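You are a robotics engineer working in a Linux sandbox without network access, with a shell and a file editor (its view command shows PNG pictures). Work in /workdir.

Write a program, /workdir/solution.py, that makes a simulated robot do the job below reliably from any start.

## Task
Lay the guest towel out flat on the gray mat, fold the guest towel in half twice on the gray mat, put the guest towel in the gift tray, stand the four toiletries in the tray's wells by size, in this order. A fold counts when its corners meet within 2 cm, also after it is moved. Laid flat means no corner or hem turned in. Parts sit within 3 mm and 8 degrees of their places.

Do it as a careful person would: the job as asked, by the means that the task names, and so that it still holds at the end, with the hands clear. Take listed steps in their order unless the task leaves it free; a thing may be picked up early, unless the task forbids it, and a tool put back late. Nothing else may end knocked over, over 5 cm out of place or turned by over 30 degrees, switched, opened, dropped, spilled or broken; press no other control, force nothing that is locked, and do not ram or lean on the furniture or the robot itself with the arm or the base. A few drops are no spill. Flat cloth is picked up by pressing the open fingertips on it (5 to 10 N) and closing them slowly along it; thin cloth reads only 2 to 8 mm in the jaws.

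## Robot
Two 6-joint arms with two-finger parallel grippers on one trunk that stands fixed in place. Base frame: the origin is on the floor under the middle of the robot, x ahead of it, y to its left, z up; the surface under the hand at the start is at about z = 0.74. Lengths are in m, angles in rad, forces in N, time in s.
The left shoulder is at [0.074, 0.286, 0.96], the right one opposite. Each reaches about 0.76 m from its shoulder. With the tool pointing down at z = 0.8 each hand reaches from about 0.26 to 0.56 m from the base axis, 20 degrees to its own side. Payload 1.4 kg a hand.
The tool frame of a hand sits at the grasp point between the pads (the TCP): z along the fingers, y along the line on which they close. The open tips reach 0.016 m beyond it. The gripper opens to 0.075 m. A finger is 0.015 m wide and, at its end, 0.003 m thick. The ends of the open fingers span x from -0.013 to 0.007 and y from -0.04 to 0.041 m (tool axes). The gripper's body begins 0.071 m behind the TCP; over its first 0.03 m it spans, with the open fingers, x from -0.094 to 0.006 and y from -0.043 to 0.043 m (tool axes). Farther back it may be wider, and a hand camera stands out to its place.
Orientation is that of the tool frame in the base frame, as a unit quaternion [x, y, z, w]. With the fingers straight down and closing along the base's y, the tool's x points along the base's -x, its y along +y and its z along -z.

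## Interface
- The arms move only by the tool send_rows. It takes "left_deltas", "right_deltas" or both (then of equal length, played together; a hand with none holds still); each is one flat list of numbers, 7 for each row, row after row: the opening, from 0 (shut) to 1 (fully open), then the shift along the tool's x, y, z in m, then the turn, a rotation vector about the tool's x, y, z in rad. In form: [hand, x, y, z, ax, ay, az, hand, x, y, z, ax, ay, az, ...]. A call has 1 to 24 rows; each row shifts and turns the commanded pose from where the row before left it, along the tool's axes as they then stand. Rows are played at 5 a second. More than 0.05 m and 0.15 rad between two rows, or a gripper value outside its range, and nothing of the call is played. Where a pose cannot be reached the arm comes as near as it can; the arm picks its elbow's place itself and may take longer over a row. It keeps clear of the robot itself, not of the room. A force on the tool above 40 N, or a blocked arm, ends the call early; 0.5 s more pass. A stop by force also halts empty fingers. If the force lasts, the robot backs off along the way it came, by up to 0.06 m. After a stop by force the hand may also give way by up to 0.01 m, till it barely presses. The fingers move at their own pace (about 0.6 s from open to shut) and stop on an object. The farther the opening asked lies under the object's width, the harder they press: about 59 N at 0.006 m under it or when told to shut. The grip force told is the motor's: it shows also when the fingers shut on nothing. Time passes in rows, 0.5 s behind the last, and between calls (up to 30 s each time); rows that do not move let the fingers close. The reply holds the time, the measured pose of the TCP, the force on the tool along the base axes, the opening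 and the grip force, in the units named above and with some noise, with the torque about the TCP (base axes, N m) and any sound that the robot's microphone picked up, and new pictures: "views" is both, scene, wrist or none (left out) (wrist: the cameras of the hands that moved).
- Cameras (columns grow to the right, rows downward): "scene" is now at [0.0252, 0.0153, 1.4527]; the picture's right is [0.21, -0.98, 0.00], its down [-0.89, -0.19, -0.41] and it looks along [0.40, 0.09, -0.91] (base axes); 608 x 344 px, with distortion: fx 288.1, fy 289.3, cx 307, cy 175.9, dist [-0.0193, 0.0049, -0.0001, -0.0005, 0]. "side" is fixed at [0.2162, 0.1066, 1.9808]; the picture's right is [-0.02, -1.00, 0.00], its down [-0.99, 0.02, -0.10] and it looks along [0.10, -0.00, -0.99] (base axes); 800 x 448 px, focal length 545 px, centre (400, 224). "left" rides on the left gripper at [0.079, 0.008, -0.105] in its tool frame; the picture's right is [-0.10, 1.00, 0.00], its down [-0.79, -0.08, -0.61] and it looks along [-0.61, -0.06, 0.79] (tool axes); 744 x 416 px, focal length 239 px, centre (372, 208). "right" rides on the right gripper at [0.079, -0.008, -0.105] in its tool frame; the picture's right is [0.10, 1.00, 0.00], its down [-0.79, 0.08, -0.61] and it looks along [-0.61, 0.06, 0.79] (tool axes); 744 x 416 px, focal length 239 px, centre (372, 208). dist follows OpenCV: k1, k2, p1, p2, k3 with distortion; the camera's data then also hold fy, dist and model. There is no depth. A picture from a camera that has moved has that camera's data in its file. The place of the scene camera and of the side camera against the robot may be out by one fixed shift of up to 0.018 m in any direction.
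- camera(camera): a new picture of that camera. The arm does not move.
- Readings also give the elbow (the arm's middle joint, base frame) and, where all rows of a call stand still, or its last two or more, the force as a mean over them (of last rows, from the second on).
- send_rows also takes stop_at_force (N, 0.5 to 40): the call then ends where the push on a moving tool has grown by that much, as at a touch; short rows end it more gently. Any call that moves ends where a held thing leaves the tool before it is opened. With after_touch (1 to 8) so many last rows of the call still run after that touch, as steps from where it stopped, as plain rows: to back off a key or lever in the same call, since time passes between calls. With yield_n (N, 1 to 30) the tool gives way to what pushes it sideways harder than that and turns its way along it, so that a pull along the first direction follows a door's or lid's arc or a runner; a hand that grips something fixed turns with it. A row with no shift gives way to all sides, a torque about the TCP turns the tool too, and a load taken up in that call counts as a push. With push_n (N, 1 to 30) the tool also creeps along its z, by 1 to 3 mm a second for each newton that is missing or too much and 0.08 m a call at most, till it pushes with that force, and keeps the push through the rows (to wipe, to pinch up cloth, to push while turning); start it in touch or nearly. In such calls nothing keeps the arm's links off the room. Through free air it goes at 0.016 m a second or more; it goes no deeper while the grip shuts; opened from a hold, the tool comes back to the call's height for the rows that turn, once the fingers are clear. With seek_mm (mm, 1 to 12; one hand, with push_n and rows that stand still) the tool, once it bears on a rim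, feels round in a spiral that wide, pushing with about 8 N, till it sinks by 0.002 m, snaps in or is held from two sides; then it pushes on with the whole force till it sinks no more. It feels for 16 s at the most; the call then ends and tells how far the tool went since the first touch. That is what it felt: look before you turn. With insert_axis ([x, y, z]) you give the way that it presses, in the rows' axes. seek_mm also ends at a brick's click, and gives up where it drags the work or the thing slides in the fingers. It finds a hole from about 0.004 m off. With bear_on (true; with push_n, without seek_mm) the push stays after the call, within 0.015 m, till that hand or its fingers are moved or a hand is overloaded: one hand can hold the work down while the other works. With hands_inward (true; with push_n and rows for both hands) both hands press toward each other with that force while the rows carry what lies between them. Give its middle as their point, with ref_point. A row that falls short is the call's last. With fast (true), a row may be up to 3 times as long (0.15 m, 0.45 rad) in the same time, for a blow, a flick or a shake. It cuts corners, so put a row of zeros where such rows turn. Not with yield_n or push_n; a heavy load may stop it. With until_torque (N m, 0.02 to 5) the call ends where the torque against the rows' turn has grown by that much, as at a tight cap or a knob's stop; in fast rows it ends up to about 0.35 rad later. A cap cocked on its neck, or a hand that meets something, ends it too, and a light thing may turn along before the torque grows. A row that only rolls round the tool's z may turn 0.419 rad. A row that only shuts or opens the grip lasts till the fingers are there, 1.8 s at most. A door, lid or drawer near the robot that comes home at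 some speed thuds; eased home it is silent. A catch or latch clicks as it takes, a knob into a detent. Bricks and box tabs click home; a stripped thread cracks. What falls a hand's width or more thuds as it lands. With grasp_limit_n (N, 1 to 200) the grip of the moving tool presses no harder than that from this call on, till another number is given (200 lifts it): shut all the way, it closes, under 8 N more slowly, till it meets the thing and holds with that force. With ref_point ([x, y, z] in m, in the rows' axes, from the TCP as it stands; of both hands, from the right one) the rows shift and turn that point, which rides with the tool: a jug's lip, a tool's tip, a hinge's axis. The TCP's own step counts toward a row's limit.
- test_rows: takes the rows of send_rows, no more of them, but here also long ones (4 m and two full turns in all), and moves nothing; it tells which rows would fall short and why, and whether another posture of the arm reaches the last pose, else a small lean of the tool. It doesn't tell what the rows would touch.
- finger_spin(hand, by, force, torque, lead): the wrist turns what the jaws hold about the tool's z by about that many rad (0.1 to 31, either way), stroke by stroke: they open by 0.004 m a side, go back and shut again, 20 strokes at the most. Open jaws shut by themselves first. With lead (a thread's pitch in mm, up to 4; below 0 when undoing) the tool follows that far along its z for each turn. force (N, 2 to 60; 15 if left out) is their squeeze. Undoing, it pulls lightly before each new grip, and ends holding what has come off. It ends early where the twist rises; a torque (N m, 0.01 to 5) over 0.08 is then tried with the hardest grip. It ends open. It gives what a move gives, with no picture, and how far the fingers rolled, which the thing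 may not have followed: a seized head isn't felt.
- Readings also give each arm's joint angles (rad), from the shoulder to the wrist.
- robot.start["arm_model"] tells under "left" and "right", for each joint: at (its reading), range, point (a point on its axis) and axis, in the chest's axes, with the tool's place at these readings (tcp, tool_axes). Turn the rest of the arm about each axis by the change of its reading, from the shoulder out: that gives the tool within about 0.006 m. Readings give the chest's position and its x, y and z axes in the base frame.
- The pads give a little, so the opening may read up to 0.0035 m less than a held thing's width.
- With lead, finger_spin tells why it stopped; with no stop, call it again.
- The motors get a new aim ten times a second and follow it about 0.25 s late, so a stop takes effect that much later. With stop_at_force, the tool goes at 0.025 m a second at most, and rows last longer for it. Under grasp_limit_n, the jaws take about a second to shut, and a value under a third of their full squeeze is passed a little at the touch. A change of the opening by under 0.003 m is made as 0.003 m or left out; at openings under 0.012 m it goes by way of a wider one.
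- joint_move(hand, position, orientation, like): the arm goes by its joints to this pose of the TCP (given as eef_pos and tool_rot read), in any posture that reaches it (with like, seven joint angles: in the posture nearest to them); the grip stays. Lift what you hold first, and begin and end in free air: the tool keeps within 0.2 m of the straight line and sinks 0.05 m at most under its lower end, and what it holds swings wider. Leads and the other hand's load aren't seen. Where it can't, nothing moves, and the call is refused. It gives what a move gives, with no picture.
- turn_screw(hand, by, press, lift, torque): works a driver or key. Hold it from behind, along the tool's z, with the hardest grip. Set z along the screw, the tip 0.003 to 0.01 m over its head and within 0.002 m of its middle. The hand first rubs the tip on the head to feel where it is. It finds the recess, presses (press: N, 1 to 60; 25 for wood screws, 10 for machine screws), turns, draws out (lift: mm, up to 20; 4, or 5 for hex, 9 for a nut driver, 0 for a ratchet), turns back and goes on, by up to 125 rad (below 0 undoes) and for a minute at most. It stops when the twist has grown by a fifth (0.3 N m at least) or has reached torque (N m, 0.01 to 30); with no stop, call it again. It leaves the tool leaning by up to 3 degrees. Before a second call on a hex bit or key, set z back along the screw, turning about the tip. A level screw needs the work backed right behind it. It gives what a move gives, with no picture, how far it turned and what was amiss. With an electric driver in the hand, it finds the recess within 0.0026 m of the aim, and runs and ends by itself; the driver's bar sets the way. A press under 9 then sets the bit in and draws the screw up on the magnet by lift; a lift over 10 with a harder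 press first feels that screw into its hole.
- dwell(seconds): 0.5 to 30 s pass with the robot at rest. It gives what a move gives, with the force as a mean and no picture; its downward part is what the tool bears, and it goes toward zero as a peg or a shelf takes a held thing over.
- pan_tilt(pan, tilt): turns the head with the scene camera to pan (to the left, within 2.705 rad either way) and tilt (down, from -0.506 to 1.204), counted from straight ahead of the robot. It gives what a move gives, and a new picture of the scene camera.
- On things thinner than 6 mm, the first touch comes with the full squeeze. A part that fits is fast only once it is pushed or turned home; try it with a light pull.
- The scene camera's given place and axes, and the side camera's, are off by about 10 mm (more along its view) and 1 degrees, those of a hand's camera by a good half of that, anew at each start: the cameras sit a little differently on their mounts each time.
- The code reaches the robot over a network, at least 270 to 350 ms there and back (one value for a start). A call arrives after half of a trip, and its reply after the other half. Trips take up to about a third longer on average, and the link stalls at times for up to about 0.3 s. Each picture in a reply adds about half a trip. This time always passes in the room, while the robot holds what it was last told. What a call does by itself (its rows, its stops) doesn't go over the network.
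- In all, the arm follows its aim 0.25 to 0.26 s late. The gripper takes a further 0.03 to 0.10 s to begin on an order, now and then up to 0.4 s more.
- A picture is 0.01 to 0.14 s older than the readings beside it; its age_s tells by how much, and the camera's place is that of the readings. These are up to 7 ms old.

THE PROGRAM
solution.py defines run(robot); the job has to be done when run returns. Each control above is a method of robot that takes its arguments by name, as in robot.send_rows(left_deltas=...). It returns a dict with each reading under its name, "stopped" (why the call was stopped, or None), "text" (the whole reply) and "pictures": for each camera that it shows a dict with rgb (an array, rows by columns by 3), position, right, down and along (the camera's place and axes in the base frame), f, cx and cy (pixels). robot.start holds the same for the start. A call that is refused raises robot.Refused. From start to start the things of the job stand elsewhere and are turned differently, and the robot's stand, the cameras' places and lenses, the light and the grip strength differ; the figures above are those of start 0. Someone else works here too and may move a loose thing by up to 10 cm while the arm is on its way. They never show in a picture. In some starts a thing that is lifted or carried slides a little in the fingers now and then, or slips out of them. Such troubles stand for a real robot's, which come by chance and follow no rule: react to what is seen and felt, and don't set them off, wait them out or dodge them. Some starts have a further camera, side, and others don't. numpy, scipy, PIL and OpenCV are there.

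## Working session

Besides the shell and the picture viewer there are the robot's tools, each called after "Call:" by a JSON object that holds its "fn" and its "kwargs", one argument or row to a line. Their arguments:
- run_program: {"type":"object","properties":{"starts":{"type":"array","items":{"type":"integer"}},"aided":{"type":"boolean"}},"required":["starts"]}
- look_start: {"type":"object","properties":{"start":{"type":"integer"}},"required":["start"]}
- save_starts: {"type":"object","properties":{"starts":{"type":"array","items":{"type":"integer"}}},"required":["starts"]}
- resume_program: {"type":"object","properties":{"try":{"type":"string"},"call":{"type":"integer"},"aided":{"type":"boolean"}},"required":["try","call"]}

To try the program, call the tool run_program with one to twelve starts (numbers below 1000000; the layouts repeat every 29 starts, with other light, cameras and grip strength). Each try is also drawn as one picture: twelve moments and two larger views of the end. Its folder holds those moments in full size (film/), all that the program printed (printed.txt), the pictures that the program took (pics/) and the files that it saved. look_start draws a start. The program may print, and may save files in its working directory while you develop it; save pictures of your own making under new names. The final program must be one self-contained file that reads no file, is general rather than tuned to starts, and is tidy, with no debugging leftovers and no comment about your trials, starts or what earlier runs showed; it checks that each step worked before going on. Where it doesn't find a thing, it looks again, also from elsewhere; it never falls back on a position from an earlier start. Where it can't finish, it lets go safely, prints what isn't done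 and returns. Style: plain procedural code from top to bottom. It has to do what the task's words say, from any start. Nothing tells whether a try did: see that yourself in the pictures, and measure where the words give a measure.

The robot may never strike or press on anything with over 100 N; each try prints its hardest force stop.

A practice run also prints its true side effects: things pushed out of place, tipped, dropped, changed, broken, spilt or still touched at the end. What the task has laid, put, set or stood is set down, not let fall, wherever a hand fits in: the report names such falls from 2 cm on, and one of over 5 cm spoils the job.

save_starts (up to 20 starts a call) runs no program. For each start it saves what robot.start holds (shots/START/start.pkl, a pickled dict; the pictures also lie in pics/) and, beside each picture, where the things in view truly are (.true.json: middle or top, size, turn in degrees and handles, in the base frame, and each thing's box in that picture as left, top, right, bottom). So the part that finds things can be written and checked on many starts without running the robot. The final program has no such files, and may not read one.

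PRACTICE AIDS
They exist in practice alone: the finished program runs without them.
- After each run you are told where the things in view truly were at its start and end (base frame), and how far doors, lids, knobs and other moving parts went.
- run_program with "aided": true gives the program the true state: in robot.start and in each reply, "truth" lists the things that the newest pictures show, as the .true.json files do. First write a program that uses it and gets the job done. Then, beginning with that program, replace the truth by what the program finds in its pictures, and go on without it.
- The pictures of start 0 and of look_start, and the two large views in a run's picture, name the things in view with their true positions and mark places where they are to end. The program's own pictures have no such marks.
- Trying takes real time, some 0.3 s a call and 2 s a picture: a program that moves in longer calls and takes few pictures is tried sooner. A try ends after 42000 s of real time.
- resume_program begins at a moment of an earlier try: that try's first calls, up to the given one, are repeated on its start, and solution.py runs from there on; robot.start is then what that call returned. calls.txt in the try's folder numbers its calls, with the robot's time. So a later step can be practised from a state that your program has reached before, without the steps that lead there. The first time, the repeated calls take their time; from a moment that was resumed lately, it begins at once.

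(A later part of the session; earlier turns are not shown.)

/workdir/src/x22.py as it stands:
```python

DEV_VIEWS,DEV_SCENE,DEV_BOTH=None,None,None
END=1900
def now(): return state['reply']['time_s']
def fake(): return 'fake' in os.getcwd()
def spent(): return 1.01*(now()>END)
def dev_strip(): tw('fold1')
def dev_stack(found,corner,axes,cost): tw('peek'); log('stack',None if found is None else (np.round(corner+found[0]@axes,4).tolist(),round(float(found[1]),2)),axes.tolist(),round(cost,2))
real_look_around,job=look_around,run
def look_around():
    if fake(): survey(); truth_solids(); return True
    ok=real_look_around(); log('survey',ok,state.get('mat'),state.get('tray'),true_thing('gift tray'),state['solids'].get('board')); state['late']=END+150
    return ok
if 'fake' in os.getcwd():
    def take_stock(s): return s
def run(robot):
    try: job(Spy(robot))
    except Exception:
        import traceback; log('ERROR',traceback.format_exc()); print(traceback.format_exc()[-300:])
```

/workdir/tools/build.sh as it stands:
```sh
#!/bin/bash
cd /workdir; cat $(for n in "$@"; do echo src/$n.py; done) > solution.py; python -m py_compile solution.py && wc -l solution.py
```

```bash
cd /workdir; cat src/j_things.py src/k_wells.py
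```

```text
# ---------------------------------------------------------------- seeing the toiletries

# the body's radius and length; the cap's radius and lower end; the whole height; how deep the fingertips reach down;
# how high the foot's rounded edge shows
TOILETRIES = {"pot": (0.0253, 0.035, 0.0255, 0.035, 0.046, 0.022, 0.001),
              "tube": (0.0185, 0.049, 0.0175, 0.0515, 0.058, 0.028, 0.0),
              "vial": (0.0142, 0.043, 0.0108, 0.0525, 0.07, 0.04, 0.002),
              "balm": (0.0108, 0.044, 0.011, 0.045, 0.065, 0.03, 0.001)}


def own_colour(view, name):
    """How much each pixel looks like this toiletry's telling colour: gold, teal, dark red or pink."""
    red, yellow = view["red"], view["yellow"]
    if name == "pot":
        return ramp(yellow - red, 0.2, 0.42)
    if name == "tube":
        return ramp(-red, 0.06, 0.18)
    reddish = ramp(red - yellow, 0.18, 0.42) * ramp(red + 0.5 * yellow, 0.08, 0.24)
    return reddish * ramp(red, 0.75, 0.55) if name == "balm" else reddish


def upright(axis):
    """Axes whose z is this axis."""
    return Rotation.align_vectors([axis], [UP])[0].as_matrix()


def thing_outline(name, eye):
    """Points and tangents of the edges that a toiletry shows to an eye, all in its own frame."""
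    radius, shoulder, cap, neck, height, _, heel = TOILETRIES[name]
    parts, points, tangents = ((radius, heel, shoulder), (cap, neck, height)), [], []
    for r, z in ((radius, heel), (cap, neck), (cap, height)):
        out = ray(np.arange(0, 2 * np.pi, 0.002 / r))
        points.append(at(out * r, z))
        tangents.append(at(left_of(out), 0.0))
    for r, low, high in parts:
        heights = np.arange(low + 0.001, high, 0.002)
        for side in ray(heading(eye) + np.array([1, -1]) * np.arccos(min(r / length(eye[:2]), 1))):
            points.append(at(np.tile(side * r, (len(heights), 1)), heights))
            tangents.append(np.tile(UP, (len(heights), 1)))
    points, tangents = np.vstack(points), np.vstack(tangents)
    sight = points[:, None] + unit(eye - points)[:, None] * np.arange(1, 40)[:, None] * 0.0015
    hidden = sum((length(sight[..., :2]) < r - 0.0003) & (sight[..., 2] > low) & (sight[..., 2] < high) for r, low, high in parts)
    return points[~hidden.any(1)], tangents[~hidden.any(1)]


def grain(layers, faint):
    """The edges in layers of a picture as two maps: the cosine and the sine of twice their direction."""
    dx, dy = (np.dstack([cv2.Sobel(layer, cv2.CV_32F, *order) / 8 for layer in layers]) for order in ((1, 0), (0, 1)))
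    strength = length(np.dstack([dx, dy])) + 1e-6
    ridge = (strength / cv2.dilate(strength, np.ones((5, 5), np.uint8))) ** 2
    return np.dstack([(dy ** 2 - dx ** 2).sum(2), -2 * (dx * dy).sum(2)]) * (ridge / strength / np.hypot(strength, faint))[..., None]


def fit_thing(view, name, foot, axes, spread):
    """A toiletry's foot and axes as a picture tells, and how well its outline then lies on edges.

    The spread is that of its middle along its own axes, and of its tilts about the first two."""
    edges = grain([view["light"], 2 * view["red"], 2 * view["yellow"]], 0.04)
    edges += 0.6 * grain([cv2.GaussianBlur(own_colour(view, name), (0, 0), 0.8)], 0.15)
    half, chance = UP * TOILETRIES[name][4] / 2, np.random.default_rng(0)
    mean, shape = np.zeros(5), np.diag(spread) * 1.3
    for count, blur in zip([5000, 2000] + [400] * 8, np.geomspace(2.0, 0.6, 10)):
        tried = mean + chance.normal(size=(count, 5)) @ shape.T * (np.arange(count) > 0)[:, None]
        turned = axes @ Rotation.from_rotvec(tried[:, 2:] @ np.eye(3, k=-1)).as_matrix()
        feet = foot + (tried[:, :3] + half) @ axes.T - turned @ half
        points, tangents = thing_outline(name, (view["p"] - feet[0]) @ turned[0])
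        pixels = project(view, feet[:, None] + points @ turned.transpose(0, 2, 1))
        run = project(view, feet[0] + (points + tangents * 1e-3) @ turned[0].T) - pixels[0]
        twice = ray(2 * np.arctan2(run[:, 1], run[:, 0])) * length(run)[:, None] / length(run).sum()
        soft = cv2.GaussianBlur(edges, (0, 0), blur) * np.hypot(blur, 1)
        agrees = sum(sample(soft[..., k], pixels) @ twice[:, k] for k in range(2))
        best = tried[np.argsort(0.012 * ((tried / spread) ** 2).sum(1) - agrees)[:30]]
        mean, shape = best[:5].mean(0), np.linalg.cholesky(1.3 * np.cov(best.T) + 0.05 * shape @ shape.T)
    return feet[0], turned[0], agrees[0]


def ground(xy):
    """The height of what a toiletry would rest on at this place."""
    return max([MAT_TOP] + [top for name, (pose, half, _, top) in state["solids"].items()
                            if name not in TOILETRIES and box_distance(in_frame(xy, pose), half) < 0])


def thing_pixels(view, name, foot, axes):
    """The pixels that show a toiletry's body, and those that show its cap."""
    radius, _, top_radius, neck, height = TOILETRIES[name][:5]
    ring = ray(np.arange(16) * np.pi / 8)
    body, cap = (covered(view, foot + np.vstack([at(ring * r, a), at(ring * r, b)]) @ axes.T)
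                 for r, a, b in ((radius, 0.0, neck), (top_radius, neck, height)))
    return (body & ~cap, cap) if (view["p"] - foot) @ axes[:, 2] > neck else (body, cap & ~body)


def find_thing(view, name, middle, size):
    """The foot and axes of a toiletry that stands or lies around a place, or None."""
    radius, height = TOILETRIES[name][::4]
    own = (own_colour(view, name) * ~view["hidden"]).astype(np.float32)
    grid = plan_grid(0.004, middle - size, middle + size)
    blobs = ndimage.gaussian_filter(sample(own, project(view, at(grid, RIM))), 2)
    peaks = (blobs == ndimage.maximum_filter(blobs, 11)) & (blobs > 0.05)
    best = 0.4, None
    for spot in grid[peaks][np.argsort(-blobs[peaks])[:3]]:
        pixel = project(view, at(spot, RIM))
        reach = int(0.06 * view["f"][0] / max((at(spot, RIM) - view["p"]) @ view["R"][:, 2], 0.08))

        def patch(image, times):
            return cv2.getRectSubPix(image.astype(np.float32), (2 * times * reach + 1,) * 2, tuple(np.round(pixel)))
        layers = [patch(image, 2) for image in (own, own, view["light"])]
        for axis in (UP, *at(ray(np.arange(24) * np.pi / 12), 0.0)):
            axes, level = upright(axis), ground(spot) + (height / 2 if axis[2] else radius)
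            centre = on_level(view, np.round(pixel), level)
            body, cap = (patch(part, 1) > 0.5 for part in thing_pixels(view, name, centre - axis * height / 2, axes))
            coloured = {"pot": cap, "balm": body | cap}.get(name, body)
            contrast = (share(cap) - share(body)) * min(cap.sum(), body.sum(), 1)
            inside, around, shade = (cv2.filter2D(layer, -1, weights.astype(np.float32))[reach:-reach, reach:-reach]
                                     for layer, weights in zip(layers, (coloured, grown(body | cap, reach // 3), contrast)))
            fits = inside / (0.3 * coloured.sum() + 0.7 * around + 1)
            score = fits * (1 + 0.4 * np.clip(shade, -1, 1)) * (1 + 0.15 * axis[2])
            if score.max() > best[0]:
                shift = np.array(np.unravel_index(score.argmax(), score.shape))[::-1] - reach
                best = score.max(), (on_level(view, np.round(pixel) + shift, level) - axis * height / 2, axes)
    state['score']=best[0]
    return best[1]


def note_thing(name, foot, axes):
    """Keep a toiletry's pose, and the room that it takes."""
    radius, height = TOILETRIES[name][::4]
    axis = axes[:, 2]
    middle, flat = foot + axis * height / 2, length(axis[:2])
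    state["things"][name] = foot, axes
    state["solids"][name] = (np.append(middle[:2], heading(axis)), np.array([height / 2 * flat, 0.0]), radius,
                             middle[2] + height / 2 * abs(axis[2]) + radius * flat)


def without_things(view, names):
    """The picture with these toiletries blanked out."""
    parts = [part for name in names for part in thing_pixels(view, name, *state["things"][name])]
    return {**view, "hidden": view["hidden"] | grown(np.any(parts, 0), 2)} if parts else view


# ---------------------------------------------------------------- standing the toiletries in their wells

SPINS = np.arange(24) * np.pi / 12
GRIP_FORCE = 40.0
NUDGES = np.array([[0, 0], [1, 0], [-1, 0], [0, 1], [0, -1]]) * 0.002


def note_tray(pose):
    state["tray"] = pose
    state["solids"].update(tray_solids(pose))
    if "towel" in state["solids"]:
        state["solids"]["towel"] = np.append(from_frame(COMPARTMENT, pose), pose[2]), np.array([0.06, 0.09]), 0.0, 0.795


def well(name, tray=None):
    return at(from_frame([WELL_LINE, WELLS[name][0]], state["tray"] if tray is None else tray), FLOOR)


def without_load(view):
    """The picture with the towel and the toiletries blanked out."""
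    return without_things({**view, "hidden": view["hidden"] | grown(cloth(view) > 0.5, 2)}, state["things"])


def other_views():
    """Pictures of the table from the head and then from the hands, each taken only when it is asked for."""
    park(HANDS)
    yield look("scene")
    for pan in (-0.3, 0.8):
        view = seen("scene", state["robot"].pan_tilt(pan=pan, tilt=1.1))
        state["robot"].pan_tilt(pan=0.3, tilt=1.1)
        yield view
    for hand, x, y in (("right", 0.36, -0.28), ("right", 0.33, -0.05), ("left", 0.33, 0.1), ("left", 0.36, 0.45)):
        travel({hand: ([x, y, 0.97], (bearing(hand, [x, y]), 0.0, 0.3))}, JAW, "wrist")
        view = seen(hand)
        park([hand])
        yield view


def shows(view, name, foot, axes):
    """Whether a picture has a toiletry's colour where it would be at this pose."""
    body, cap = thing_pixels(view, name, foot, axes)
    return own_colour(view, name)[grown(body | cap, 2)].sum() > 0.25 * (cap if name == "pot" else body).sum() > 1


def take_stock(stood):
    """Note anew where the tray and the toiletries are; returns those of the stood ones that are still in their wells."""
    known, tray = {}, None
    for view in other_views():
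        if tray is None:
            tray = tray_near(without_load(view))
            if tray is not None and (length(tray - state["tray"]) > 0.03 or length(tray[:2] - state["tray"][:2]) > 0.008):
                note_tray(tray)
        for name in [name for name in ("pot", "tube", "balm", "vial") if name not in known]:
            pose = (well(name), np.eye(3)) if name in stood else state["things"].get(name)
            if pose is None or not shows(view, name, *pose):
                pose = find_thing(without_things(view, known), name, state["mat"][:2], 0.7)
            if pose is not None:
                known[name] = pose
                note_thing(name, *pose)
        if tray is not None and len(known) == len(TOILETRIES):
            break
    state["things"] = known
    log("stock", tray, [(name, off_truth(name, *pose)) for name, pose in known.items()])
    return {name for name in stood if name in known and length(known[name][0][:2] - well(name)[:2]) < 0.02}


def tray_near(view):
    """The tray's pose in a picture: near where it was last seen, else anywhere; None if it doesn't show."""
    pose, counts = fit_tray(view, state["tray"], (6, 4, 3, 2))
    return pose if counts[1] > max(0.5 * counts[0], 40) else find_tray(view)


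def grasp_pose(name, foot, axes, spin, lean):
    """The fingertips' middle and the hand's axes for a grasp across a toiletry's upper part."""
    R = axes @ grip_axes(np.stack(np.broadcast_arrays(spin, 0.0, lean), -1))
    return foot + axes[:, 2] * (TOILETRIES[name][4] - TOILETRIES[name][5] + 0.006) + R[..., 2] * 0.006, R


def best_spin(hand, name, foot, axes, lean, spare):
    """The turn about a toiletry's axis that leaves arm, hand and camera the most room, and a cost that is above 10 if none does."""
    tips, R = grasp_pose(name, foot, axes, SPINS, lean)
    places = tips - R[..., 2] * TIP
    points = hand_points(hand, min(2 * TOILETRIES[name][0] + spare, JAW))
    margin = np.minimum(*(reach_margin(hand, places + UP * z, R) for z in (-0.005, 0.06)))
    room = clearance(places[:, None] + points @ R.transpose(0, 2, 1), [name]).min(1)
    low = foot + UP * 0.013 + unit(at(R[..., 0], 0.0)) * TOILETRIES[name][0]
    sight = low + np.linspace(0.1, 0.6, 8)[:, None, None] * (places + R @ [0.079, 0.0, -0.105] - low)
    cost = ramp(-margin, -0.4, 0) + 1.5 * ramp(-room, -0.012, 0) + 0.8 * ramp(-clearance(sight, [name]).min(0), -0.01, 0)
    cost += 0.1 * np.abs(joint_angles(hand, places, R)[0][:, 5]) + 10 * (margin < 0.08) + 10 * (room < -0.002)
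    return SPINS[cost.argmin()], cost.min() + ramp(length(foot[:2] - arm_base(hand)), 0.4, 0.7)


def plan_move(name):
    """The hand and its lean that serve best to take a toiletry to its well, or to a bare place if it lies, and that place."""
    foot, axes = state["things"][name]
    lying = axes[2, 2] < 0.5
    plans = []
    for hand in HANDS:
        for lean in (-0.9, -0.8, 0.8, 0.9, 1.0, 1.1) if lying else np.arange(-8, 10) * 0.1:
            cost = best_spin(hand, name, foot, axes, lean, 0.018)[1] + abs(lean - 0.1) + 3 * (lying and lean < 0)
            plans += [(cost + best_spin(hand, name, goal, np.eye(3), lean, 0.012)[1] + 2 * length(goal - foot), hand, lean, goal)
                      for goal in (free_spots(name) if lying else [well(name)])]
    plan = min(plans, key=lambda plan: plan[0])
    log("plan", name, plan)
    return plan[1:]


def free_spots(name):
    """Bare, level places near a toiletry, where it can be stood."""
    spots = plan_grid(0.02, (0.24, -0.25), (0.45, 0.45)).reshape(-1, 2)
    level = box_distance(in_frame(spots, state["mat"]), MAT) < -0.03
    for other, (pose, half, rounding, _) in state["solids"].items():
        beside = box_distance(in_frame(spots, pose), half) - rounding
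        level &= np.abs(beside) > 0.03 if other == "board" else (beside > 0.045) | (other == name)
    nearest = np.argsort(length(spots[level] - state["things"][name][0][:2]))
    return [at(spot, ground(spot)) for spot in spots[level][nearest[:40:4]]]


def close_look(hand, name):
    """Find a toiletry anew in the hand's newest picture; returns whether it is there."""
    view = seen(hand)
    others = {"vial", "balm"} & set(state["things"]) - {name}
    found = find_thing(without_things(view, others), name, state["things"][name][0][:2], 0.13)
    guesses = [pose for pose in (found, state["things"][name]) if pose is not None and shows(view, name, *pose)]
    if not guesses:
        return False
    foot, axes, agrees = max((fit_thing(view, name, *pose, np.array([0.005] * 3 + [0.12 if pose[1][2, 2] < 0.5 else 0.01] * 2))
                              for pose in guesses), key=lambda fit: fit[2])
    if agrees < 0.55:
        leaning = fit_thing(view, name, *guesses[0], np.array([0.007] * 3 + [0.22] * 2))
        foot, axes, agrees = leaning if leaning[2] > agrees + 0.2 else (foot, axes, agrees)
    if axes[2, 2] < 0.5 and name == "balm":
        ends = foot + np.array([np.linspace(0.004, 0.016, 9), np.linspace(0.049, 0.061, 9)])[..., None] * axes[:, 2]
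        pinkness = np.median(sample(view["red"] - view["yellow"], project(view, ends)), 1)
        if pinkness[0] > pinkness[1]:
            foot, axes = foot + axes[:, 2] * TOILETRIES[name][4], axes * [-1, 1, -1]
        log("pink", pinkness, axes[:, 2])
    log("close", name, round(state["score"], 2), len(guesses), round(agrees, 2), off_truth(name, foot, axes))
    if agrees > 0.4:
        note_thing(name, foot, axes)
    return agrees > 0.4


def approach(name):
    """Bring an open hand over a toiletry by sight; returns the hand, where it is to go and the pose for the grasp, or None."""
    plan = None
    for _ in range(6):
        before, height = state["things"][name], 0.012 if plan else 0.045
        hand, lean, goal = plan = plan or plan_move(name)
        tip, R = grasp_pose(name, *before, best_spin(hand, name, *before, lean, 0.018)[0], lean)
        park([other for other in HANDS if other != hand])
        there = travel({hand: (tip + UP * (TOILETRIES[name][5] + height), grip_angles(R))}, JAW, "wrist")
        if not there or not close_look(hand, name):
            return None
        foot, axes = state["things"][name]
        moved = length(foot - before[0]) + 0.03 * length(axes[:, 2] - before[1][:, 2])
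        if moved > 0.03 or best_spin(hand, name, foot, axes, lean, 0.018)[1] > 10:
            plan = None
        elif height < 0.02 and moved < 0.014:
            return hand, goal, tip_step(*grasp_pose(name, foot, axes, heading(-(axes.T @ R)[:, 0]), lean))[:2]
    return None


def pick(hand, name, p, R):
    """Grasp a toiletry at a pose; returns its foot and axes in the tool frame, or None."""
    width, over = 2 * TOILETRIES[name][0], measured(hand)[0][2] - p[2]
    correct({hand: (p + UP * over, R)})
    if not move({hand: [step(jaw=min(width + 0.018, JAW)), step(state["aim"][hand][0] - UP * over, rows=5), step(rows=2)]}):
        return None
    settle({hand: (p, R)}, 0.003, 1)
    move({hand: [step(jaw=0.0), step(rows=2)]}, grasp_limit_n=GRIP_FORCE, views="wrist")
    log("gripped", grip_width(hand), state["reply"][hand + "_finger_force"], measured(hand)[0] - p)
    (p, R), (foot, axes) = measured(hand), state["things"][name]
    pitch = np.arctan2(*(R.T @ axes)[::2, 2])
    return (R.T @ (foot - p) * [1, 0, 1], turn([0, pitch, 0]), 0.0) if abs(grip_width(hand) - width) < 0.007 else None


def in_hand(hand, name, held):
    """The held toiletry's foot and axes in the tool frame and their agreement with the hand's newest picture, or None."""
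    view = seen(hand)
    p, R = view["tool"]
    fit = fit_thing(view, name, p + R @ held[0], R @ held[1], np.array([0.003, 0.001, 0.003, 0.01, 0.02]))
    if fit[2] < max(0.8 * held[2], 0.4):
        slid = max((fit_thing(view, name, p + R @ held[0] - UP * drop, R @ held[1], np.array([0.008, 0.001, 0.008, 0.02, 0.2]))
                    for drop in (0.0, 0.022)), key=lambda fit: fit[2])
        log("slid", fit[2], slid[2])
        fit = slid if slid[2] > fit[2] + 0.12 else fit
    foot, axes, agrees = fit
    log("held", name, R.T @ (foot - p), R.T @ axes[:, 2], round(agrees, 2), off_truth(name, foot, axes))
    state["things"][name] = foot, axes
    return (R.T @ (foot - p), R.T @ axes, agrees) if agrees > 0.35 and grip_width(hand) > TOILETRIES[name][0] else None


def standing_pose(hand, held, foot):
    """The tool's pose, near its present one, that stands what it holds upright with its foot at a place."""
    R = measured(hand)[1]
    R = upright(R @ held[1][:, 2]).T @ R
    return foot - R @ held[0], R


def held_lean(held):
    return np.arctan2(-held[1][0, 2], -held[1][2, 2])


def bring(hand, name, held, goal):
    """Lift a held toiletry and carry it, with room under it to slide a little in the fingers, until it hangs over a place."""
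    lean = held_lean(held)
    R = grip_axes([best_spin(hand, name, goal, np.eye(3), lean, 0.012)[0], 0.0, lean])
    tip = goal + UP * 0.055 + R @ (UP * TIP - held[0])
    ring = held[0] + at(ray(SPINS[::2]) * TOILETRIES[name][0], 0.0) @ held[1].T
    points = np.vstack([ring, ring - held[1][:, 2] * 0.036, hand_points(hand, 2 * TOILETRIES[name][0])])
    start, first, last = aimed_tip(hand) + UP * 0.03, aimed_angles(hand), unwound(hand, tip, grip_angles(R))
    count = 4 + int(max(length(tip - start) / 0.025, length(last - first) / 0.15))
    places, angles = sweep(hand, start, tip, count), np.linspace(first, last, count + 1)
    lifts = np.arange(16) * 0.008
    needed = []
    for place, wish in zip(places, angles):
        p, R = air_step(hand, place, wish)[:2]
        around = p + points @ R.T + np.array([[0, 0, 0], [1, 1, 0], [1, -1, 0], [-1, 1, 0], [-1, -1, 0]])[:, None] * 0.004
        free = clearance(around + lifts[:, None, None, None] * UP, [name]).min((1, 2)) > 0.006
        needed.append(lifts[free.argmax() if free.any() else -1])
    places[:, 2] += ndimage.maximum_filter1d(needed, 5)
    log("bring", places[:, 2].max(), count)
    path = [tip_step(start, state["aim"][hand][1], rows=2)] + [air_step(hand, place, wish) for place, wish in zip(places, angles)]
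    return move({hand: path + [air_step(hand, tip, last, rows=2), step(rows=3)]}, 0.04, "wrist")


def well_in_view(hand, name):
    """Where the hand's newest picture shows the bottom of a toiletry's well, or None."""
    view = without_load(seen(hand))

    def sight(x):
        return nudged(view, np.array([x[4], x[5], 0, 0, 0, -x[3]])), tray_edges(x[:3], view["p"])
    for guess in (lambda: state["tray"], lambda: find_tray(view)):
        pose = guess()
        if pose is not None:
            x, counts = fit_outlines([(sight, range(6))], np.append(pose, [0, 0, 0]), [0.015, 0.015, 0.05, 0.005, 0.012, 0.012], (16, 11, 8, 5, 3, 2))
            log("tray", x - np.append(state["tray"], [0, 0, 0]), counts)
            if counts[0, 1] > max(0.6 * counts[0, 0], 30):
                note_tray(x[:3])
                fitted = sight(x)[0]
                return view["p"] + view["R"] @ fitted["R"].T @ (well(name) - fitted["p"])
    return None


def set_upright(hand, name, held, spot=None):
    """Carry the held toiletry to its well, or to a bare spot, line it up by sight and press it down; returns whether it is down."""
    misses, pushes = 0, 0
    if not bring(hand, name, held, well(name) if spot is None else spot):
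        return False
    for _ in range(20):
        held = in_hand(hand, name, held)
        bottom = held and (well_in_view(hand, name) if spot is None else spot)
        if bottom is None or pushes == len(NUDGES):
            return False
        p, R = measured(hand)
        foot, tilt = p + R @ held[0], np.arccos(min((R @ held[1])[2, 2], 1))
        off = foot - bottom - at(from_frame(NUDGES[pushes], np.array([0, 0, heading(R[:, 0])])), STRIP_TOP - FLOOR + 0.006)
        slack = (0.001 if spot is None else 0.004) + 0.0004 * misses
        log("well", off, round(tilt, 2), truth_in_well(name))
        misses += 1
        if length(off[:2]) > 0.025 or tilt > 0.25:
            bring(hand, name, held, bottom)
        elif length(off[:2]) > slack or abs(off[2]) > slack + 0.003 or tilt > 0.035 + 0.004 * misses:
            correct({hand: standing_pose(hand, held, foot - off)}, "wrist", 1.0 if misses < 4 else 0.6)
        else:
            move({hand: [step(rows=12)]}, push_n=6.0, insert_axis=(-state["aim"][hand][1][2]).tolist(), views=DEV_VIEWS)
            p, R = measured(hand)
            log("sunk", p + R @ held[0] - bottom, state["reply"][hand + "_ft_force"], truth_in_well(name))
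            if spot is not None or (p + R @ held[0] - bottom)[2] < 0.005:
                return True
            p = state["aim"][hand][0]
            move({hand: [step(p + UP * 0.022, rows=2), step(p + UP * 0.012, rows=2), step(rows=3)]}, views="wrist")
            misses, pushes = 0, pushes + 1
    return False


def release(hand, name):
    """Open the hand a little, and draw it up."""
    p, jaw = state["aim"][hand][0], min(2 * TOILETRIES[name][0] + 0.014, JAW)
    path = [step(jaw=jaw, rows=3), step(rows=2), step(p + UP * 0.02, rows=2), step(p + UP * 0.06), step(jaw=JAW, rows=3)]
    move({hand: path}, grasp_limit_n=200, views="wrist")


def in_well(hand, name):
    """Whether the hand's newest picture shows a toiletry upright and down in its well."""
    bottom = well_in_view(hand, name)
    if bottom is None:
        return False
    foot, _, agrees = fit_thing(seen(hand), name, bottom + UP * 0.003, np.eye(3), np.array([0.003, 0.003, 0.006, 0.01, 0.01]))
    log("in well", name, foot - bottom, agrees, truth_in_well(name))
    if agrees < 0.45 or length(foot[:2] - bottom[:2]) > 0.006 or foot[2] - bottom[2] > 0.008:
        return False
    note_thing(name, well(name), np.eye(3))
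    return True


def stand_in_well(name):
    """One go at taking a toiletry to its well, or at standing it up if it lies; returns whether it is in its well."""
    plan = approach(name)
    if plan is None:
        return False
    hand, goal, grasp = plan
    if length(state["things"][name][0][:2] - well(name)[:2]) < 0.02 and in_well(hand, name):
        return True
    spot = goal if state["things"][name][1][2, 2] < 0.5 else None
    held = pick(hand, name, *grasp)
    held = held and in_hand(hand, name, held)
    down = held and set_upright(hand, name, held, spot)
    if not down and grip_width(hand) > TOILETRIES[name][0]:
        held = held and in_hand(hand, name, held)
        if held:
            spot = min(free_spots(name), key=lambda spot: best_spin(hand, name, spot, np.eye(3), held_lean(held), 0.012)[1])
        if not held or not set_upright(hand, name, held, spot):
            move({hand: [step(rows=24)]}, push_n=3.0, insert_axis=(-state["aim"][hand][1][2]).tolist())
    release(hand, name)
    if down and spot is None and in_well(hand, name):
        return True
    close_look(hand, name)
    return False


def stand_toiletries():
    """Stand each toiletry in its well, the widest first; returns the names of those that aren't there in the end."""
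    goes, stood = dict.fromkeys(TOILETRIES, 0), set()
    while True:
        stood = take_stock(stood)
        to_do = [name for name in TOILETRIES if name in state["things"] and name not in stood and goes[name] < 6]
        if not to_do:
            return [name for name in TOILETRIES if name not in stood]
        for name in to_do:
            if dev_late(): return to_do
            goes[name] += 1
            if not stand_in_well(name):
                log("AGAIN", name)
                break
            log("DONE", name)
            stood.add(name)
```

```bash
cd /workdir; echo "if fake(): FOUR_LAYERS=0.001" >> src/x22.py; tools/build.sh a_base b_move c_see d_survey e_tray f_hand g_towel h_cloth i_fold j_things k_wells l_main dev x22; PAT='STATE|ERROR|plan|call' timeout 500 python tools/fake.py 3161 | cut -c1-200 | head -20; cp -r src tmp/src_036; python -c "print([4524+29*v+l for v,l in enumerate([0,1,3,4,10,13,15,16,20,24,25,28])])"
```

```text
2752 solution.py
Not done: the pot isn't in its well, the tube isn't in its well, the vial isn't in its well, the balm isn't in its well
3161 ok sim 235 calls 90 real 6
[122] STATE halved
[181] STATE folded
[188] STATE ready
[192] plan 0.62 0.57
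[224] STATE in the tray
[232] STATE done
[4524, 4554, 4585, 4615, 4650, 4682, 4713, 4743, 4776, 4809, 4839, 4871]
```

Call:
{"fn": "run_program", "kwargs": {
  "starts": [4524,4554,4585,4615,4650,4682,4713,4743,4776,4809,4839,4871],
  "aided": true
}}

```text
start 4524: the program ran to its end; ended at 745 s after 286 calls; force stops 0; side effects: none; picture: runs/036_start4524/film.png
truly, at the start (base frame, m): guest towel middle [0.393, 0.382, 0.761], its own corners [[0.353, 0.488, 0.743], [0.325, 0.331, 0.743], [0.294, 0.279, 0.743], [0.407, 0.476, 0.787]], 31% lying open; gray mat top [0.371, 0.19, 0.74], turned -90.0 degrees; gift tray top [0.401, -0.074, 0.755], turned -90.0 degrees; gift tray middle [0.401, -0.11, 0.762], turned -90.0 degrees; hand cream pot middle [0.233, -0.092, 0.774], turned -90.0 degrees; rose oil vial middle [0.233, -0.218, 0.785], turned -90.0 degrees; bath salts tube middle [0.244, -0.005, 0.779], turned 74.0 degrees; balm stick middle [0.233, -0.16, 0.783], turned -90.0 degrees; black prep board middle [0.361, -0.11, 0.745], turned -90.0 degrees
truly, at the end (base frame, m): guest towel middle [0.422, -0.072, 0.77], its own corners [[0.334, -0.113, 0.758], [0.327, -0.123, 0.759], [0.324, -0.121, 0.764], [0.327, -0.122, 0.779]], 25% lying open; gray mat top [0.371, 0.19, 0.74], turned -90.0 degrees; gift tray top [0.401, -0.074, 0.755], turned -90.0 degrees; gift tray middle [0.401, -0.11, 0.762], turned -90.0 degrees; hand cream pot middle [0.483, -0.196, 0.779], turned -134.0 degrees; rose oil vial middle [0.42, -0.196, 0.79], turned -119.0 degrees; bath salts tube middle [0.362, -0.196, 0.784], turned 29.0 degrees; balm stick middle [0.31, -0.196, 0.788], turned -119.0 degrees; black prep board middle [0.361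, -0.11, 0.745], turned -90.0 degrees
Done.

start 4554: the program ran to its end; ended at 1029 s after 387 calls; force stops 0; side effects: none; picture: runs/036_start4554/film.png
truly, at the start (base frame, m): guest towel middle [0.393, 0.382, 0.761], its own corners [[0.353, 0.488, 0.743], [0.325, 0.331, 0.743], [0.294, 0.279, 0.743], [0.407, 0.476, 0.787]], 31% lying open; gray mat top [0.371, 0.19, 0.74], turned -90.0 degrees; gift tray top [0.401, 0.048, 0.755], turned -90.0 degrees; gift tray middle [0.401, 0.012, 0.762], turned -90.0 degrees; hand cream pot middle [0.331, -0.257, 0.771], turned 178.0 degrees; rose oil vial middle [0.25, -0.209, 0.785], turned -108.0 degrees; bath salts tube middle [0.233, -0.012, 0.779], turned -90.0 degrees; balm stick middle [0.233, -0.16, 0.783], turned -90.0 degrees; black prep board middle [0.361, -0.11, 0.745], turned -90.0 degrees
truly, at the end (base frame, m): guest towel middle [0.42, 0.05, 0.769], its own corners [[0.326, -0.005, 0.76], [0.341, -0.008, 0.758], [0.33, -0.003, 0.785], [0.327, -0.004, 0.769]], 25% lying open; gray mat top [0.371, 0.19, 0.74], turned -90.0 degrees; gift tray top [0.401, 0.048, 0.755], turned -90.0 degrees; gift tray middle [0.401, 0.012, 0.762], turned -90.0 degrees; hand cream pot middle [0.483, -0.072, 0.779], turned 12.0 degrees; rose oil vial middle [0.42, -0.073, 0.79], turned -152.0 degrees; bath salts tube middle [0.362, -0.073, 0.784], turned -125.0 degrees; balm stick middle [0.31, -0.073, 0.788], turned -119.0 degrees; black prep board middle [0.361, -0.11, 0.745], turned -90.0 degrees
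Done.

start 4585: the program ran to its end; ended at 677 s after 254 calls; force stops 1, the hardest at 45 N; side effects: none; picture: runs/036_start4585/film.png
truly, at the start (base frame, m): guest towel middle [0.443, 0.432, 0.761], its own corners [[0.403, 0.538, 0.743], [0.375, 0.381, 0.743], [0.344, 0.329, 0.743], [0.457, 0.526, 0.787]], 31% lying open; gray mat top [0.421, 0.24, 0.74], turned -90.0 degrees; gift tray top [0.452, -0.006, 0.755], turned -87.0 degrees; gift tray middle [0.454, -0.042, 0.762], turned -87.0 degrees; hand cream pot middle [0.285, -0.033, 0.774], turned -87.0 degrees; rose oil vial middle [0.292, -0.159, 0.785], turned -87.0 degrees; bath salts tube middle [0.281, 0.047, 0.779], turned -87.0 degrees; balm stick middle [0.298, -0.115, 0.783], turned 85.0 degrees; black prep board middle [0.414, -0.044, 0.745], turned -87.0 degrees
truly, at the end (base frame, m): guest towel middle [0.473, -0.004, 0.771], its own corners [[0.375, -0.049, 0.768], [0.38, -0.051, 0.779], [0.385, -0.043, 0.758], [0.373, -0.052, 0.762]], 25% lying open; gray mat top [0.421, 0.24, 0.74], turned -90.0 degrees; gift tray top [0.452, -0.006, 0.755], turned -87.0 degrees; gift tray middle [0.454, -0.042, 0.762], turned -87.0 degrees; hand cream pot middle [0.541, -0.125, 0.779], turned -131.0 degrees; rose oil vial middle [0.479, -0.128, 0.79], turned -176.0 degrees; bath salts tube middle [0.421, -0.13, 0.784], turned -117.0 degrees; balm stick middle [0.367, -0.134, 0.788], turned 56.0 degrees
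Done.

start 4615: the program ran to its end; ended at 1935 s after 756 calls; force stops 3, the hardest at 50 N; side effects: none; picture: runs/036_start4615/film.png
truly, at the start (base frame, m): guest towel middle [0.393, 0.432, 0.761], its own corners [[0.353, 0.538, 0.743], [0.325, 0.381, 0.743], [0.294, 0.329, 0.743], [0.407, 0.526, 0.787]], 31% lying open; gray mat top [0.371, 0.24, 0.74], turned -90.0 degrees; gift tray top [0.389, -0.006, 0.755], turned 2.0 degrees; gift tray middle [0.425, -0.005, 0.762], turned 2.0 degrees; hand cream pot middle [0.328, -0.175, 0.774], turned -95.0 degrees; rose oil vial middle [0.232, -0.191, 0.785], turned -138.0 degrees; bath salts tube middle [0.233, 0.038, 0.779], turned -90.0 degrees; balm stick middle [0.233, -0.11, 0.783], turned -90.0 degrees; black prep board middle [0.361, -0.06, 0.745], turned -90.0 degrees
truly, at the end (base frame, m): guest towel middle [0.37, 0.347, 0.744], its own corners [[0.246, 0.53, 0.743], [0.432, 0.534, 0.743], [0.436, 0.163, 0.743], [0.25, 0.157, 0.743]], 88% lying open; gray mat top [0.371, 0.24, 0.74], turned -90.0 degrees; gift tray top [0.389, -0.007, 0.755], turned 2.0 degrees; gift tray middle [0.425, -0.005, 0.762], turned 2.0 degrees; hand cream pot middle [0.328, -0.175, 0.774], turned -95.0 degrees; rose oil vial middle [0.232, -0.191, 0.785], turned -138.0 degrees; bath salts tube middle [0.233, 0.038, 0.779], turned -90.0 degrees; balm stick middle [0.233, -0.11, 0.783], turned -90.0 degrees
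Not done: the towel isn't folded and in the tray, and the toiletries aren't in their wells

start 4650: the program ran to its end; ended at 1903 s after 732 calls; force stops 4, the hardest at 51 N; side effects: none; picture: runs/036_start4650/film.png
truly, at the start (base frame, m): guest towel middle [0.393, 0.432, 0.761], its own corners [[0.353, 0.538, 0.743], [0.325, 0.382, 0.743], [0.294, 0.329, 0.743], [0.407, 0.526, 0.787]], 31% lying open; gray mat top [0.371, 0.24, 0.74], turned -90.0 degrees; gift tray top [0.505, 0.07, 0.755], turned 178.0 degrees; gift tray middle [0.469, 0.071, 0.762], turned 178.0 degrees; hand cream pot middle [0.255, 0.001, 0.774], turned -89.0 degrees; rose oil vial middle [0.258, -0.125, 0.785], turned -89.0 degrees; bath salts tube middle [0.358, -0.121, 0.779], turned 92.0 degrees; balm stick middle [0.284, 0.064, 0.783], turned 167.0 degrees; black prep board middle [0.383, -0.014, 0.745], turned -89.0 degrees
truly, at the end (base frame, m): guest towel middle [0.335, 0.443, 0.746], its own corners [[0.467, 0.273, 0.743], [0.278, 0.243, 0.767], [0.316, 0.607, 0.752], [0.422, 0.647, 0.752]], 79% lying open; gray mat top [0.371, 0.24, 0.74], turned -90.0 degrees; gift tray top [0.505, 0.069, 0.755], turned 178.0 degrees; gift tray middle [0.47, 0.07, 0.762], turned 178.0 degrees; hand cream pot middle [0.255, 0.001, 0.774], turned -89.0 degrees; rose oil vial middle [0.258, -0.125, 0.785], turned -89.0 degrees; bath salts tube middle [0.358, -0.121, 0.779], turned 92.0 degrees; balm stick middle [0.284, 0.064, 0.783], turned 167.0 degrees
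Not done: the towel isn't folded and in the tray, and the toiletries aren't in their wells

start 4682: the program ran to its end; ended at 1166 s after 444 calls; force stops 0; side effects: none; picture: runs/036_start4682/film.png
truly, at the start (base frame, m): guest towel middle [0.393, 0.432, 0.761], its own corners [[0.353, 0.538, 0.743], [0.325, 0.381, 0.743], [0.294, 0.329, 0.743], [0.407, 0.526, 0.787]], 31% lying open; gray mat top [0.371, 0.24, 0.74], turned -90.0 degrees; gift tray top [0.401, -0.024, 0.755], turned -90.0 degrees; gift tray middle [0.401, -0.06, 0.762], turned -90.0 degrees; hand cream pot middle [0.233, -0.042, 0.774], turned -90.0 degrees; rose oil vial middle [0.241, -0.23, 0.754], turned -1.0 degrees; bath salts tube middle [0.233, 0.038, 0.779], turned -90.0 degrees; balm stick middle [0.243, -0.102, 0.783], turned 125.0 degrees; black prep board middle [0.361, -0.06, 0.745], turned -90.0 degrees
truly, at the end (base frame, m): guest towel middle [0.416, -0.017, 0.769], its own corners [[0.324, -0.069, 0.776], [0.316, -0.062, 0.772], [0.318, -0.068, 0.763], [0.322, -0.071, 0.758]], 26% lying open; gray mat top [0.371, 0.24, 0.74], turned -90.0 degrees; gift tray top [0.401, -0.024, 0.755], turned -90.0 degrees; gift tray middle [0.401, -0.06, 0.762], turned -90.0 degrees; hand cream pot middle [0.483, -0.147, 0.779], turned 136.0 degrees; rose oil vial middle [0.42, -0.147, 0.79], turned -176.0 degrees; bath salts tube middle [0.363, -0.147, 0.784], turned -119.0 degrees; balm stick middle [0.31, -0.146, 0.788], turned 80.0 degrees
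Done.

start 4713: the program ran to its end; ended at 2017 s after 767 calls; force stops 0; side effects: none; picture: runs/036_start4713/film.png
truly, at the start (base frame, m): guest towel middle [0.493, 0.532, 0.761], its own corners [[0.453, 0.638, 0.743], [0.425, 0.482, 0.743], [0.394, 0.429, 0.743], [0.507, 0.626, 0.787]], 31% lying open; gray mat top [0.471, 0.34, 0.74], turned -90.0 degrees; gift tray top [0.501, 0.076, 0.755], turned -90.0 degrees; gift tray middle [0.501, 0.04, 0.762], turned -90.0 degrees; hand cream pot middle [0.333, 0.058, 0.774], turned -90.0 degrees; rose oil vial middle [0.333, -0.068, 0.785], turned -90.0 degrees; bath salts tube middle [0.333, 0.138, 0.779], turned -90.0 degrees; balm stick middle [0.335, -0.02, 0.783], turned 11.0 degrees; black prep board middle [0.461, 0.04, 0.745], turned -90.0 degrees
truly, at the end (base frame, m): guest towel middle [0.521, 0.082, 0.771], its own corners [[0.422, 0.042, 0.769], [0.425, 0.028, 0.771], [0.429, 0.045, 0.758], [0.421, 0.037, 0.762]], 26% lying open; gray mat top [0.471, 0.34, 0.74], turned -90.0 degrees; gift tray top [0.502, 0.076, 0.755], turned -90.0 degrees; gift tray middle [0.502, 0.04, 0.762], turned -90.0 degrees; hand cream pot middle [0.584, -0.046, 0.779], turned -135.0 degrees; rose oil vial middle [0.522, -0.047, 0.79], turned -103.0 degrees; bath salts tube middle [0.464, -0.047, 0.784], turned -120.0 degrees; balm stick middle [0.41, -0.046, 0.788], turned -19.0 degrees
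Done.

start 4743: the program ran to its end; ended at 1901 s after 787 calls; force stops 2, the hardest at 53 N; side effects: guest towel on the floor; picture: runs/036_start4743/film.png
truly, at the start (base frame, m): guest towel middle [0.443, 0.332, 0.761], its own corners [[0.403, 0.438, 0.743], [0.375, 0.281, 0.743], [0.344, 0.229, 0.743], [0.457, 0.426, 0.787]], 31% lying open; gray mat top [0.421, 0.14, 0.74], turned -90.0 degrees; gift tray top [0.526, -0.1, 0.755], turned -178.0 degrees; gift tray middle [0.49, -0.101, 0.762], turned -178.0 degrees; hand cream pot middle [0.279, -0.139, 0.774], turned -88.0 degrees; rose oil vial middle [0.337, -0.276, 0.785], turned -114.0 degrees; bath salts tube middle [0.276, -0.059, 0.779], turned -88.0 degrees; balm stick middle [0.391, -0.261, 0.783], turned -110.0 degrees; black prep board middle [0.407, -0.153, 0.745], turned -88.0 degrees
truly, at the end (base frame, m): guest towel middle [0.176, 0.611, 0.005], its own corners [[0.017, 0.515, 0.007], [-0.024, 0.677, 0.008], [0.335, 0.751, 0.003], [0.354, 0.505, 0.003]], 81% lying open; gray mat top [0.421, 0.14, 0.74], turned -90.0 degrees; gift tray top [0.526, -0.1, 0.755], turned -178.0 degrees; gift tray middle [0.49, -0.101, 0.762], turned -178.0 degrees; hand cream pot middle [0.279, -0.139, 0.774], turned -88.0 degrees; rose oil vial middle [0.337, -0.276, 0.785], turned -114.0 degrees; bath salts tube middle [0.276, -0.059, 0.779], turned -88.0 degrees; balm stick middle [0.391, -0.261, 0.783], turned -110.0 degrees; black prep board middle [0.407, -0.153, 0.745], turned -88.0 degrees
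Not done: the towel isn't folded and in the tray, and the toiletries aren't in their wells

start 4776: the program ran to its end; ended at 552 s after 222 calls; force stops 0; side effects: guest towel on the floor; picture: runs/036_start4776/film.png
truly, at the start (base frame, m): guest towel middle [0.493, 0.432, 0.761], its own corners [[0.453, 0.538, 0.743], [0.425, 0.381, 0.743], [0.394, 0.329, 0.743], [0.507, 0.526, 0.787]], 31% lying open; gray mat top [0.471, 0.24, 0.74], turned -90.0 degrees; gift tray top [0.501, -0.024, 0.755], turned -90.0 degrees; gift tray middle [0.501, -0.06, 0.762], turned -90.0 degrees; hand cream pot middle [0.333, -0.042, 0.774], turned -90.0 degrees; rose oil vial middle [0.332, -0.244, 0.754], turned -1.0 degrees; bath salts tube middle [0.333, 0.038, 0.779], turned -90.0 degrees; balm stick middle [0.333, -0.11, 0.783], turned -90.0 degrees; black prep board middle [0.461, -0.06, 0.745], turned -90.0 degrees
truly, at the end (base frame, m): guest towel middle [0.254, 0.115, 0.026], its own corners [[0.246, 0.133, 0.008], [0.214, 0.259, 0.023], [0.281, 0.135, 0.019], [0.307, -0.001, 0.003]], 25% lying open; gray mat top [0.471, 0.24, 0.74], turned -90.0 degrees; gift tray top [0.501, -0.024, 0.755], turned -90.0 degrees; gift tray middle [0.501, -0.06, 0.762], turned -90.0 degrees; hand cream pot middle [0.333, -0.042, 0.774], turned -90.0 degrees; rose oil vial middle [0.332, -0.244, 0.754], turned -1.0 degrees; bath salts tube middle [0.333, 0.038, 0.779], turned -90.0 degrees; balm stick middle [0.333, -0.11, 0.783], turned -90.0 degrees
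Not done: the job was given up (the towel is not to be seen)

start 4809: the program ran to its end; ended at 491 s after 183 calls; force stops 0; side effects: none; picture: runs/036_start4809/film.png
truly, at the start (base frame, m): guest towel middle [0.443, 0.532, 0.761], its own corners [[0.403, 0.638, 0.743], [0.375, 0.481, 0.743], [0.344, 0.429, 0.743], [0.457, 0.626, 0.787]], 31% lying open; gray mat top [0.421, 0.34, 0.74], turned -90.0 degrees; gift tray top [0.446, 0.088, 0.755], turned -90.0 degrees; gift tray middle [0.447, 0.052, 0.762], turned -90.0 degrees; hand cream pot middle [0.278, 0.07, 0.774], turned -90.0 degrees; rose oil vial middle [0.279, -0.056, 0.785], turned -90.0 degrees; bath salts tube middle [0.278, 0.15, 0.779], turned -90.0 degrees; balm stick middle [0.296, -0.015, 0.783], turned 105.0 degrees; black prep board middle [0.407, 0.052, 0.745], turned -90.0 degrees
truly, at the end (base frame, m): guest towel middle [0.463, 0.092, 0.772], its own corners [[0.372, 0.039, 0.775], [0.37, 0.05, 0.77], [0.366, 0.052, 0.764], [0.363, 0.045, 0.758]], 25% lying open; gray mat top [0.421, 0.34, 0.74], turned -90.0 degrees; gift tray top [0.446, 0.088, 0.755], turned -90.0 degrees; gift tray middle [0.447, 0.052, 0.762], turned -90.0 degrees; hand cream pot middle [0.528, -0.032, 0.779], turned -139.0 degrees; rose oil vial middle [0.467, -0.034, 0.79], turned -118.0 degrees; bath salts tube middle [0.408, -0.033, 0.784], turned -103.0 degrees; balm stick middle [0.355, -0.034, 0.788], turned 150.0 degrees
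Done.

start 4839: the program ran to its end; ended at 1025 s after 376 calls; force stops 1, the hardest at 49 N; side effects: none; picture: runs/036_start4839/film.png
truly, at the start (base frame, m): guest towel middle [0.393, 0.432, 0.761], its own corners [[0.353, 0.538, 0.743], [0.325, 0.381, 0.743], [0.294, 0.329, 0.743], [0.407, 0.526, 0.787]], 31% lying open; gray mat top [0.371, 0.24, 0.74], turned -90.0 degrees; gift tray top [0.487, 0.047, 0.755], turned -155.0 degrees; gift tray middle [0.454, 0.032, 0.762], turned -155.0 degrees; hand cream pot middle [0.233, -0.042, 0.774], turned -90.0 degrees; rose oil vial middle [0.335, -0.23, 0.755], turned 2.0 degrees; bath salts tube middle [0.233, 0.038, 0.779], turned -90.0 degrees; balm stick middle [0.289, -0.234, 0.751], turned -1.0 degrees; black prep board middle [0.361, -0.06, 0.745], turned -90.0 degrees
truly, at the end (base frame, m): guest towel middle [0.498, 0.03, 0.77], its own corners [[0.407, 0.086, 0.778], [0.407, 0.091, 0.768], [0.41, 0.092, 0.763], [0.414, 0.082, 0.758]], 26% lying open; gray mat top [0.371, 0.24, 0.74], turned -90.0 degrees; gift tray top [0.487, 0.047, 0.755], turned -155.0 degrees; gift tray middle [0.454, 0.032, 0.762], turned -155.0 degrees; hand cream pot middle [0.41, -0.078, 0.779], turned -165.0 degrees; rose oil vial middle [0.384, -0.022, 0.79], turned 92.0 degrees; bath salts tube middle [0.361, 0.031, 0.784], turned -78.0 degrees; balm stick middle [0.338, 0.081, 0.788], turned 154.0 degrees
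Not done: the tube isn't in its well

start 4871: the program ran to its end; ended at 1942 s after 777 calls; force stops 3, the hardest at 58 N; side effects: none; picture: runs/036_start4871/film.png
truly, at the start (base frame, m): guest towel middle [0.393, 0.432, 0.761], its own corners [[0.353, 0.538, 0.743], [0.325, 0.382, 0.743], [0.294, 0.329, 0.743], [0.407, 0.526, 0.787]], 31% lying open; gray mat top [0.371, 0.24, 0.74], turned -90.0 degrees; gift tray top [0.486, 0.023, 0.755], turned 168.0 degrees; gift tray middle [0.451, 0.03, 0.762], turned 168.0 degrees; hand cream pot middle [0.315, -0.154, 0.774], turned 160.0 degrees; rose oil vial middle [0.384, -0.167, 0.785], turned 0.0 degrees; bath salts tube middle [0.248, 0.047, 0.779], turned -146.0 degrees; balm stick middle [0.246, -0.167, 0.783], turned -176.0 degrees; black prep board middle [0.369, -0.043, 0.745], turned -92.0 degrees
truly, at the end (base frame, m): guest towel middle [0.278, 0.461, 0.752], its own corners [[0.201, 0.528, 0.756], [0.209, 0.53, 0.769], [0.159, 0.493, 0.743], [0.191, 0.522, 0.754]], 30% lying open; gray mat top [0.371, 0.24, 0.74], turned -90.0 degrees; gift tray top [0.486, 0.023, 0.755], turned 168.0 degrees; gift tray middle [0.451, 0.03, 0.762], turned 168.0 degrees; hand cream pot middle [0.315, -0.154, 0.774], turned 160.0 degrees; rose oil vial middle [0.384, -0.167, 0.785], turned 0.0 degrees; bath salts tube middle [0.248, 0.047, 0.779], turned -146.0 degrees; balm stick middle [0.246, -0.167, 0.783], turned -176.0 degrees
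Not done: the towel isn't folded and in the tray, and the toiletries aren't in their wells
```

```bash
cd /workdir; for r in runs/036*; do echo "$r $(grep -E '\] (STATE|FLAT|NOT FLAT)' $r/log.txt | sed -E 's/\[([0-9]+)\] (STATE )?/\1:/' | tr '\n' ' ' | sed 's/in the tray/tray/g' | cut -c1-520)"; done; python tools/ops.py 036 | cut -c1-230
```

```text
runs/036_start4524 234:FLAT 278:halved 305:askew 418:FLAT 463:halved 529:folded 536:ready 582:tray 605:done 
runs/036_start4554 173:FLAT 218:halved 245:askew 598:FLAT 643:halved 702:folded 709:ready 754:tray 778:done 
runs/036_start4585 315:FLAT 361:halved 431:folded 438:ready 484:tray 509:done 
runs/036_start4615 161:FLAT 206:halved 214:askew 364:FLAT 412:halved 478:folded 485:ready 530:folded 533:halved 533:askew 665:FLAT 710:halved 774:folded 781:ready 825:folded 832:askew 1042:FLAT 1090:halved 1151:folded 1158:ready 1201:folded 1227:askew 1421:FLAT 1466:halved 1529:folded 1536:ready 1602:tray 1664:askew 1934:NOT FLAT 1934:anyhow 
runs/036_start4650 174:FLAT 223:halved 288:folded 319:ready 360:folded 366:ready 388:folded 395:ready 417:folded 610:FLAT 660:halved 723:folded 752:askew 1368:FLAT 1415:halved 1463:folded 1470:ready 1513:folded 1516:halved 1516:askew 1903:NOT FLAT 1903:anyhow 
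runs/036_start4682 161:FLAT 206:halved 269:folded 276:askew 774:FLAT 816:halved 883:folded 891:ready 935:tray 944:done 
runs/036_start4713 302:FLAT 352:halved 379:askew 840:FLAT 889:halved 955:folded 984:ready 1028:anyhow 1624:FLAT 1673:halved 1740:folded 1748:ready 1792:tray 1816:done 
runs/036_start4743 121:FLAT 164:halved 229:folded 236:ready 278:folded 302:halved 322:askew 1599:NOT FLAT 1599:anyhow 1901:NOT FLAT 1901:anyhow 
runs/036_start4776 205:FLAT 247:halved 309:folded 338:askew 
runs/036_start4809 139:FLAT 185:halved 248:folded 255:ready 301:tray 309:done 
runs/036_start4839 182:FLAT 227:halved 293:folded 318:halved 318:askew 468:FLAT 513:halved 580:folded 587:ready 652:tray 659:done 
runs/036_start4871 169:FLAT 212:halved 233:askew 384:FLAT 428:halved 490:folded 516:askew 970:FLAT 970:unhandy 987:FLAT 1028:halved 1091:folded 1098:ready 1140:folded 1143:halved 1143:askew 1301:FLAT 1348:halved 1411:folded 1418:ready 1461:folded 1463:halved 1463:askew 1763:FLAT 1809:halved 1870:folded 1895:ready 1939:folded Traceback (most recent call last):
  File "/workdir/tools/ops.py", line 31, in <module>
    out.append('   %3s %-10s al %+.1f %+.1f %+.1f  ac %+.1f %+.1f %+.1f  z %s gap %.1f span %.1f top %.1f'%(m[1],m[2],*o[1:,0],*o[1:,1],np.round(c[:,2]-c[:,2].min(),1),o[2,0]-o[3,0],D.max(),float(m[4])*100-74.1)+w+(' <'+cfg+'>')*(m[2] in('after tray',) and len(sys.argv)>2)); w=''
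                                                                                                                                                                                                                            ^^^
NameError: name 'cfg' is not defined
```

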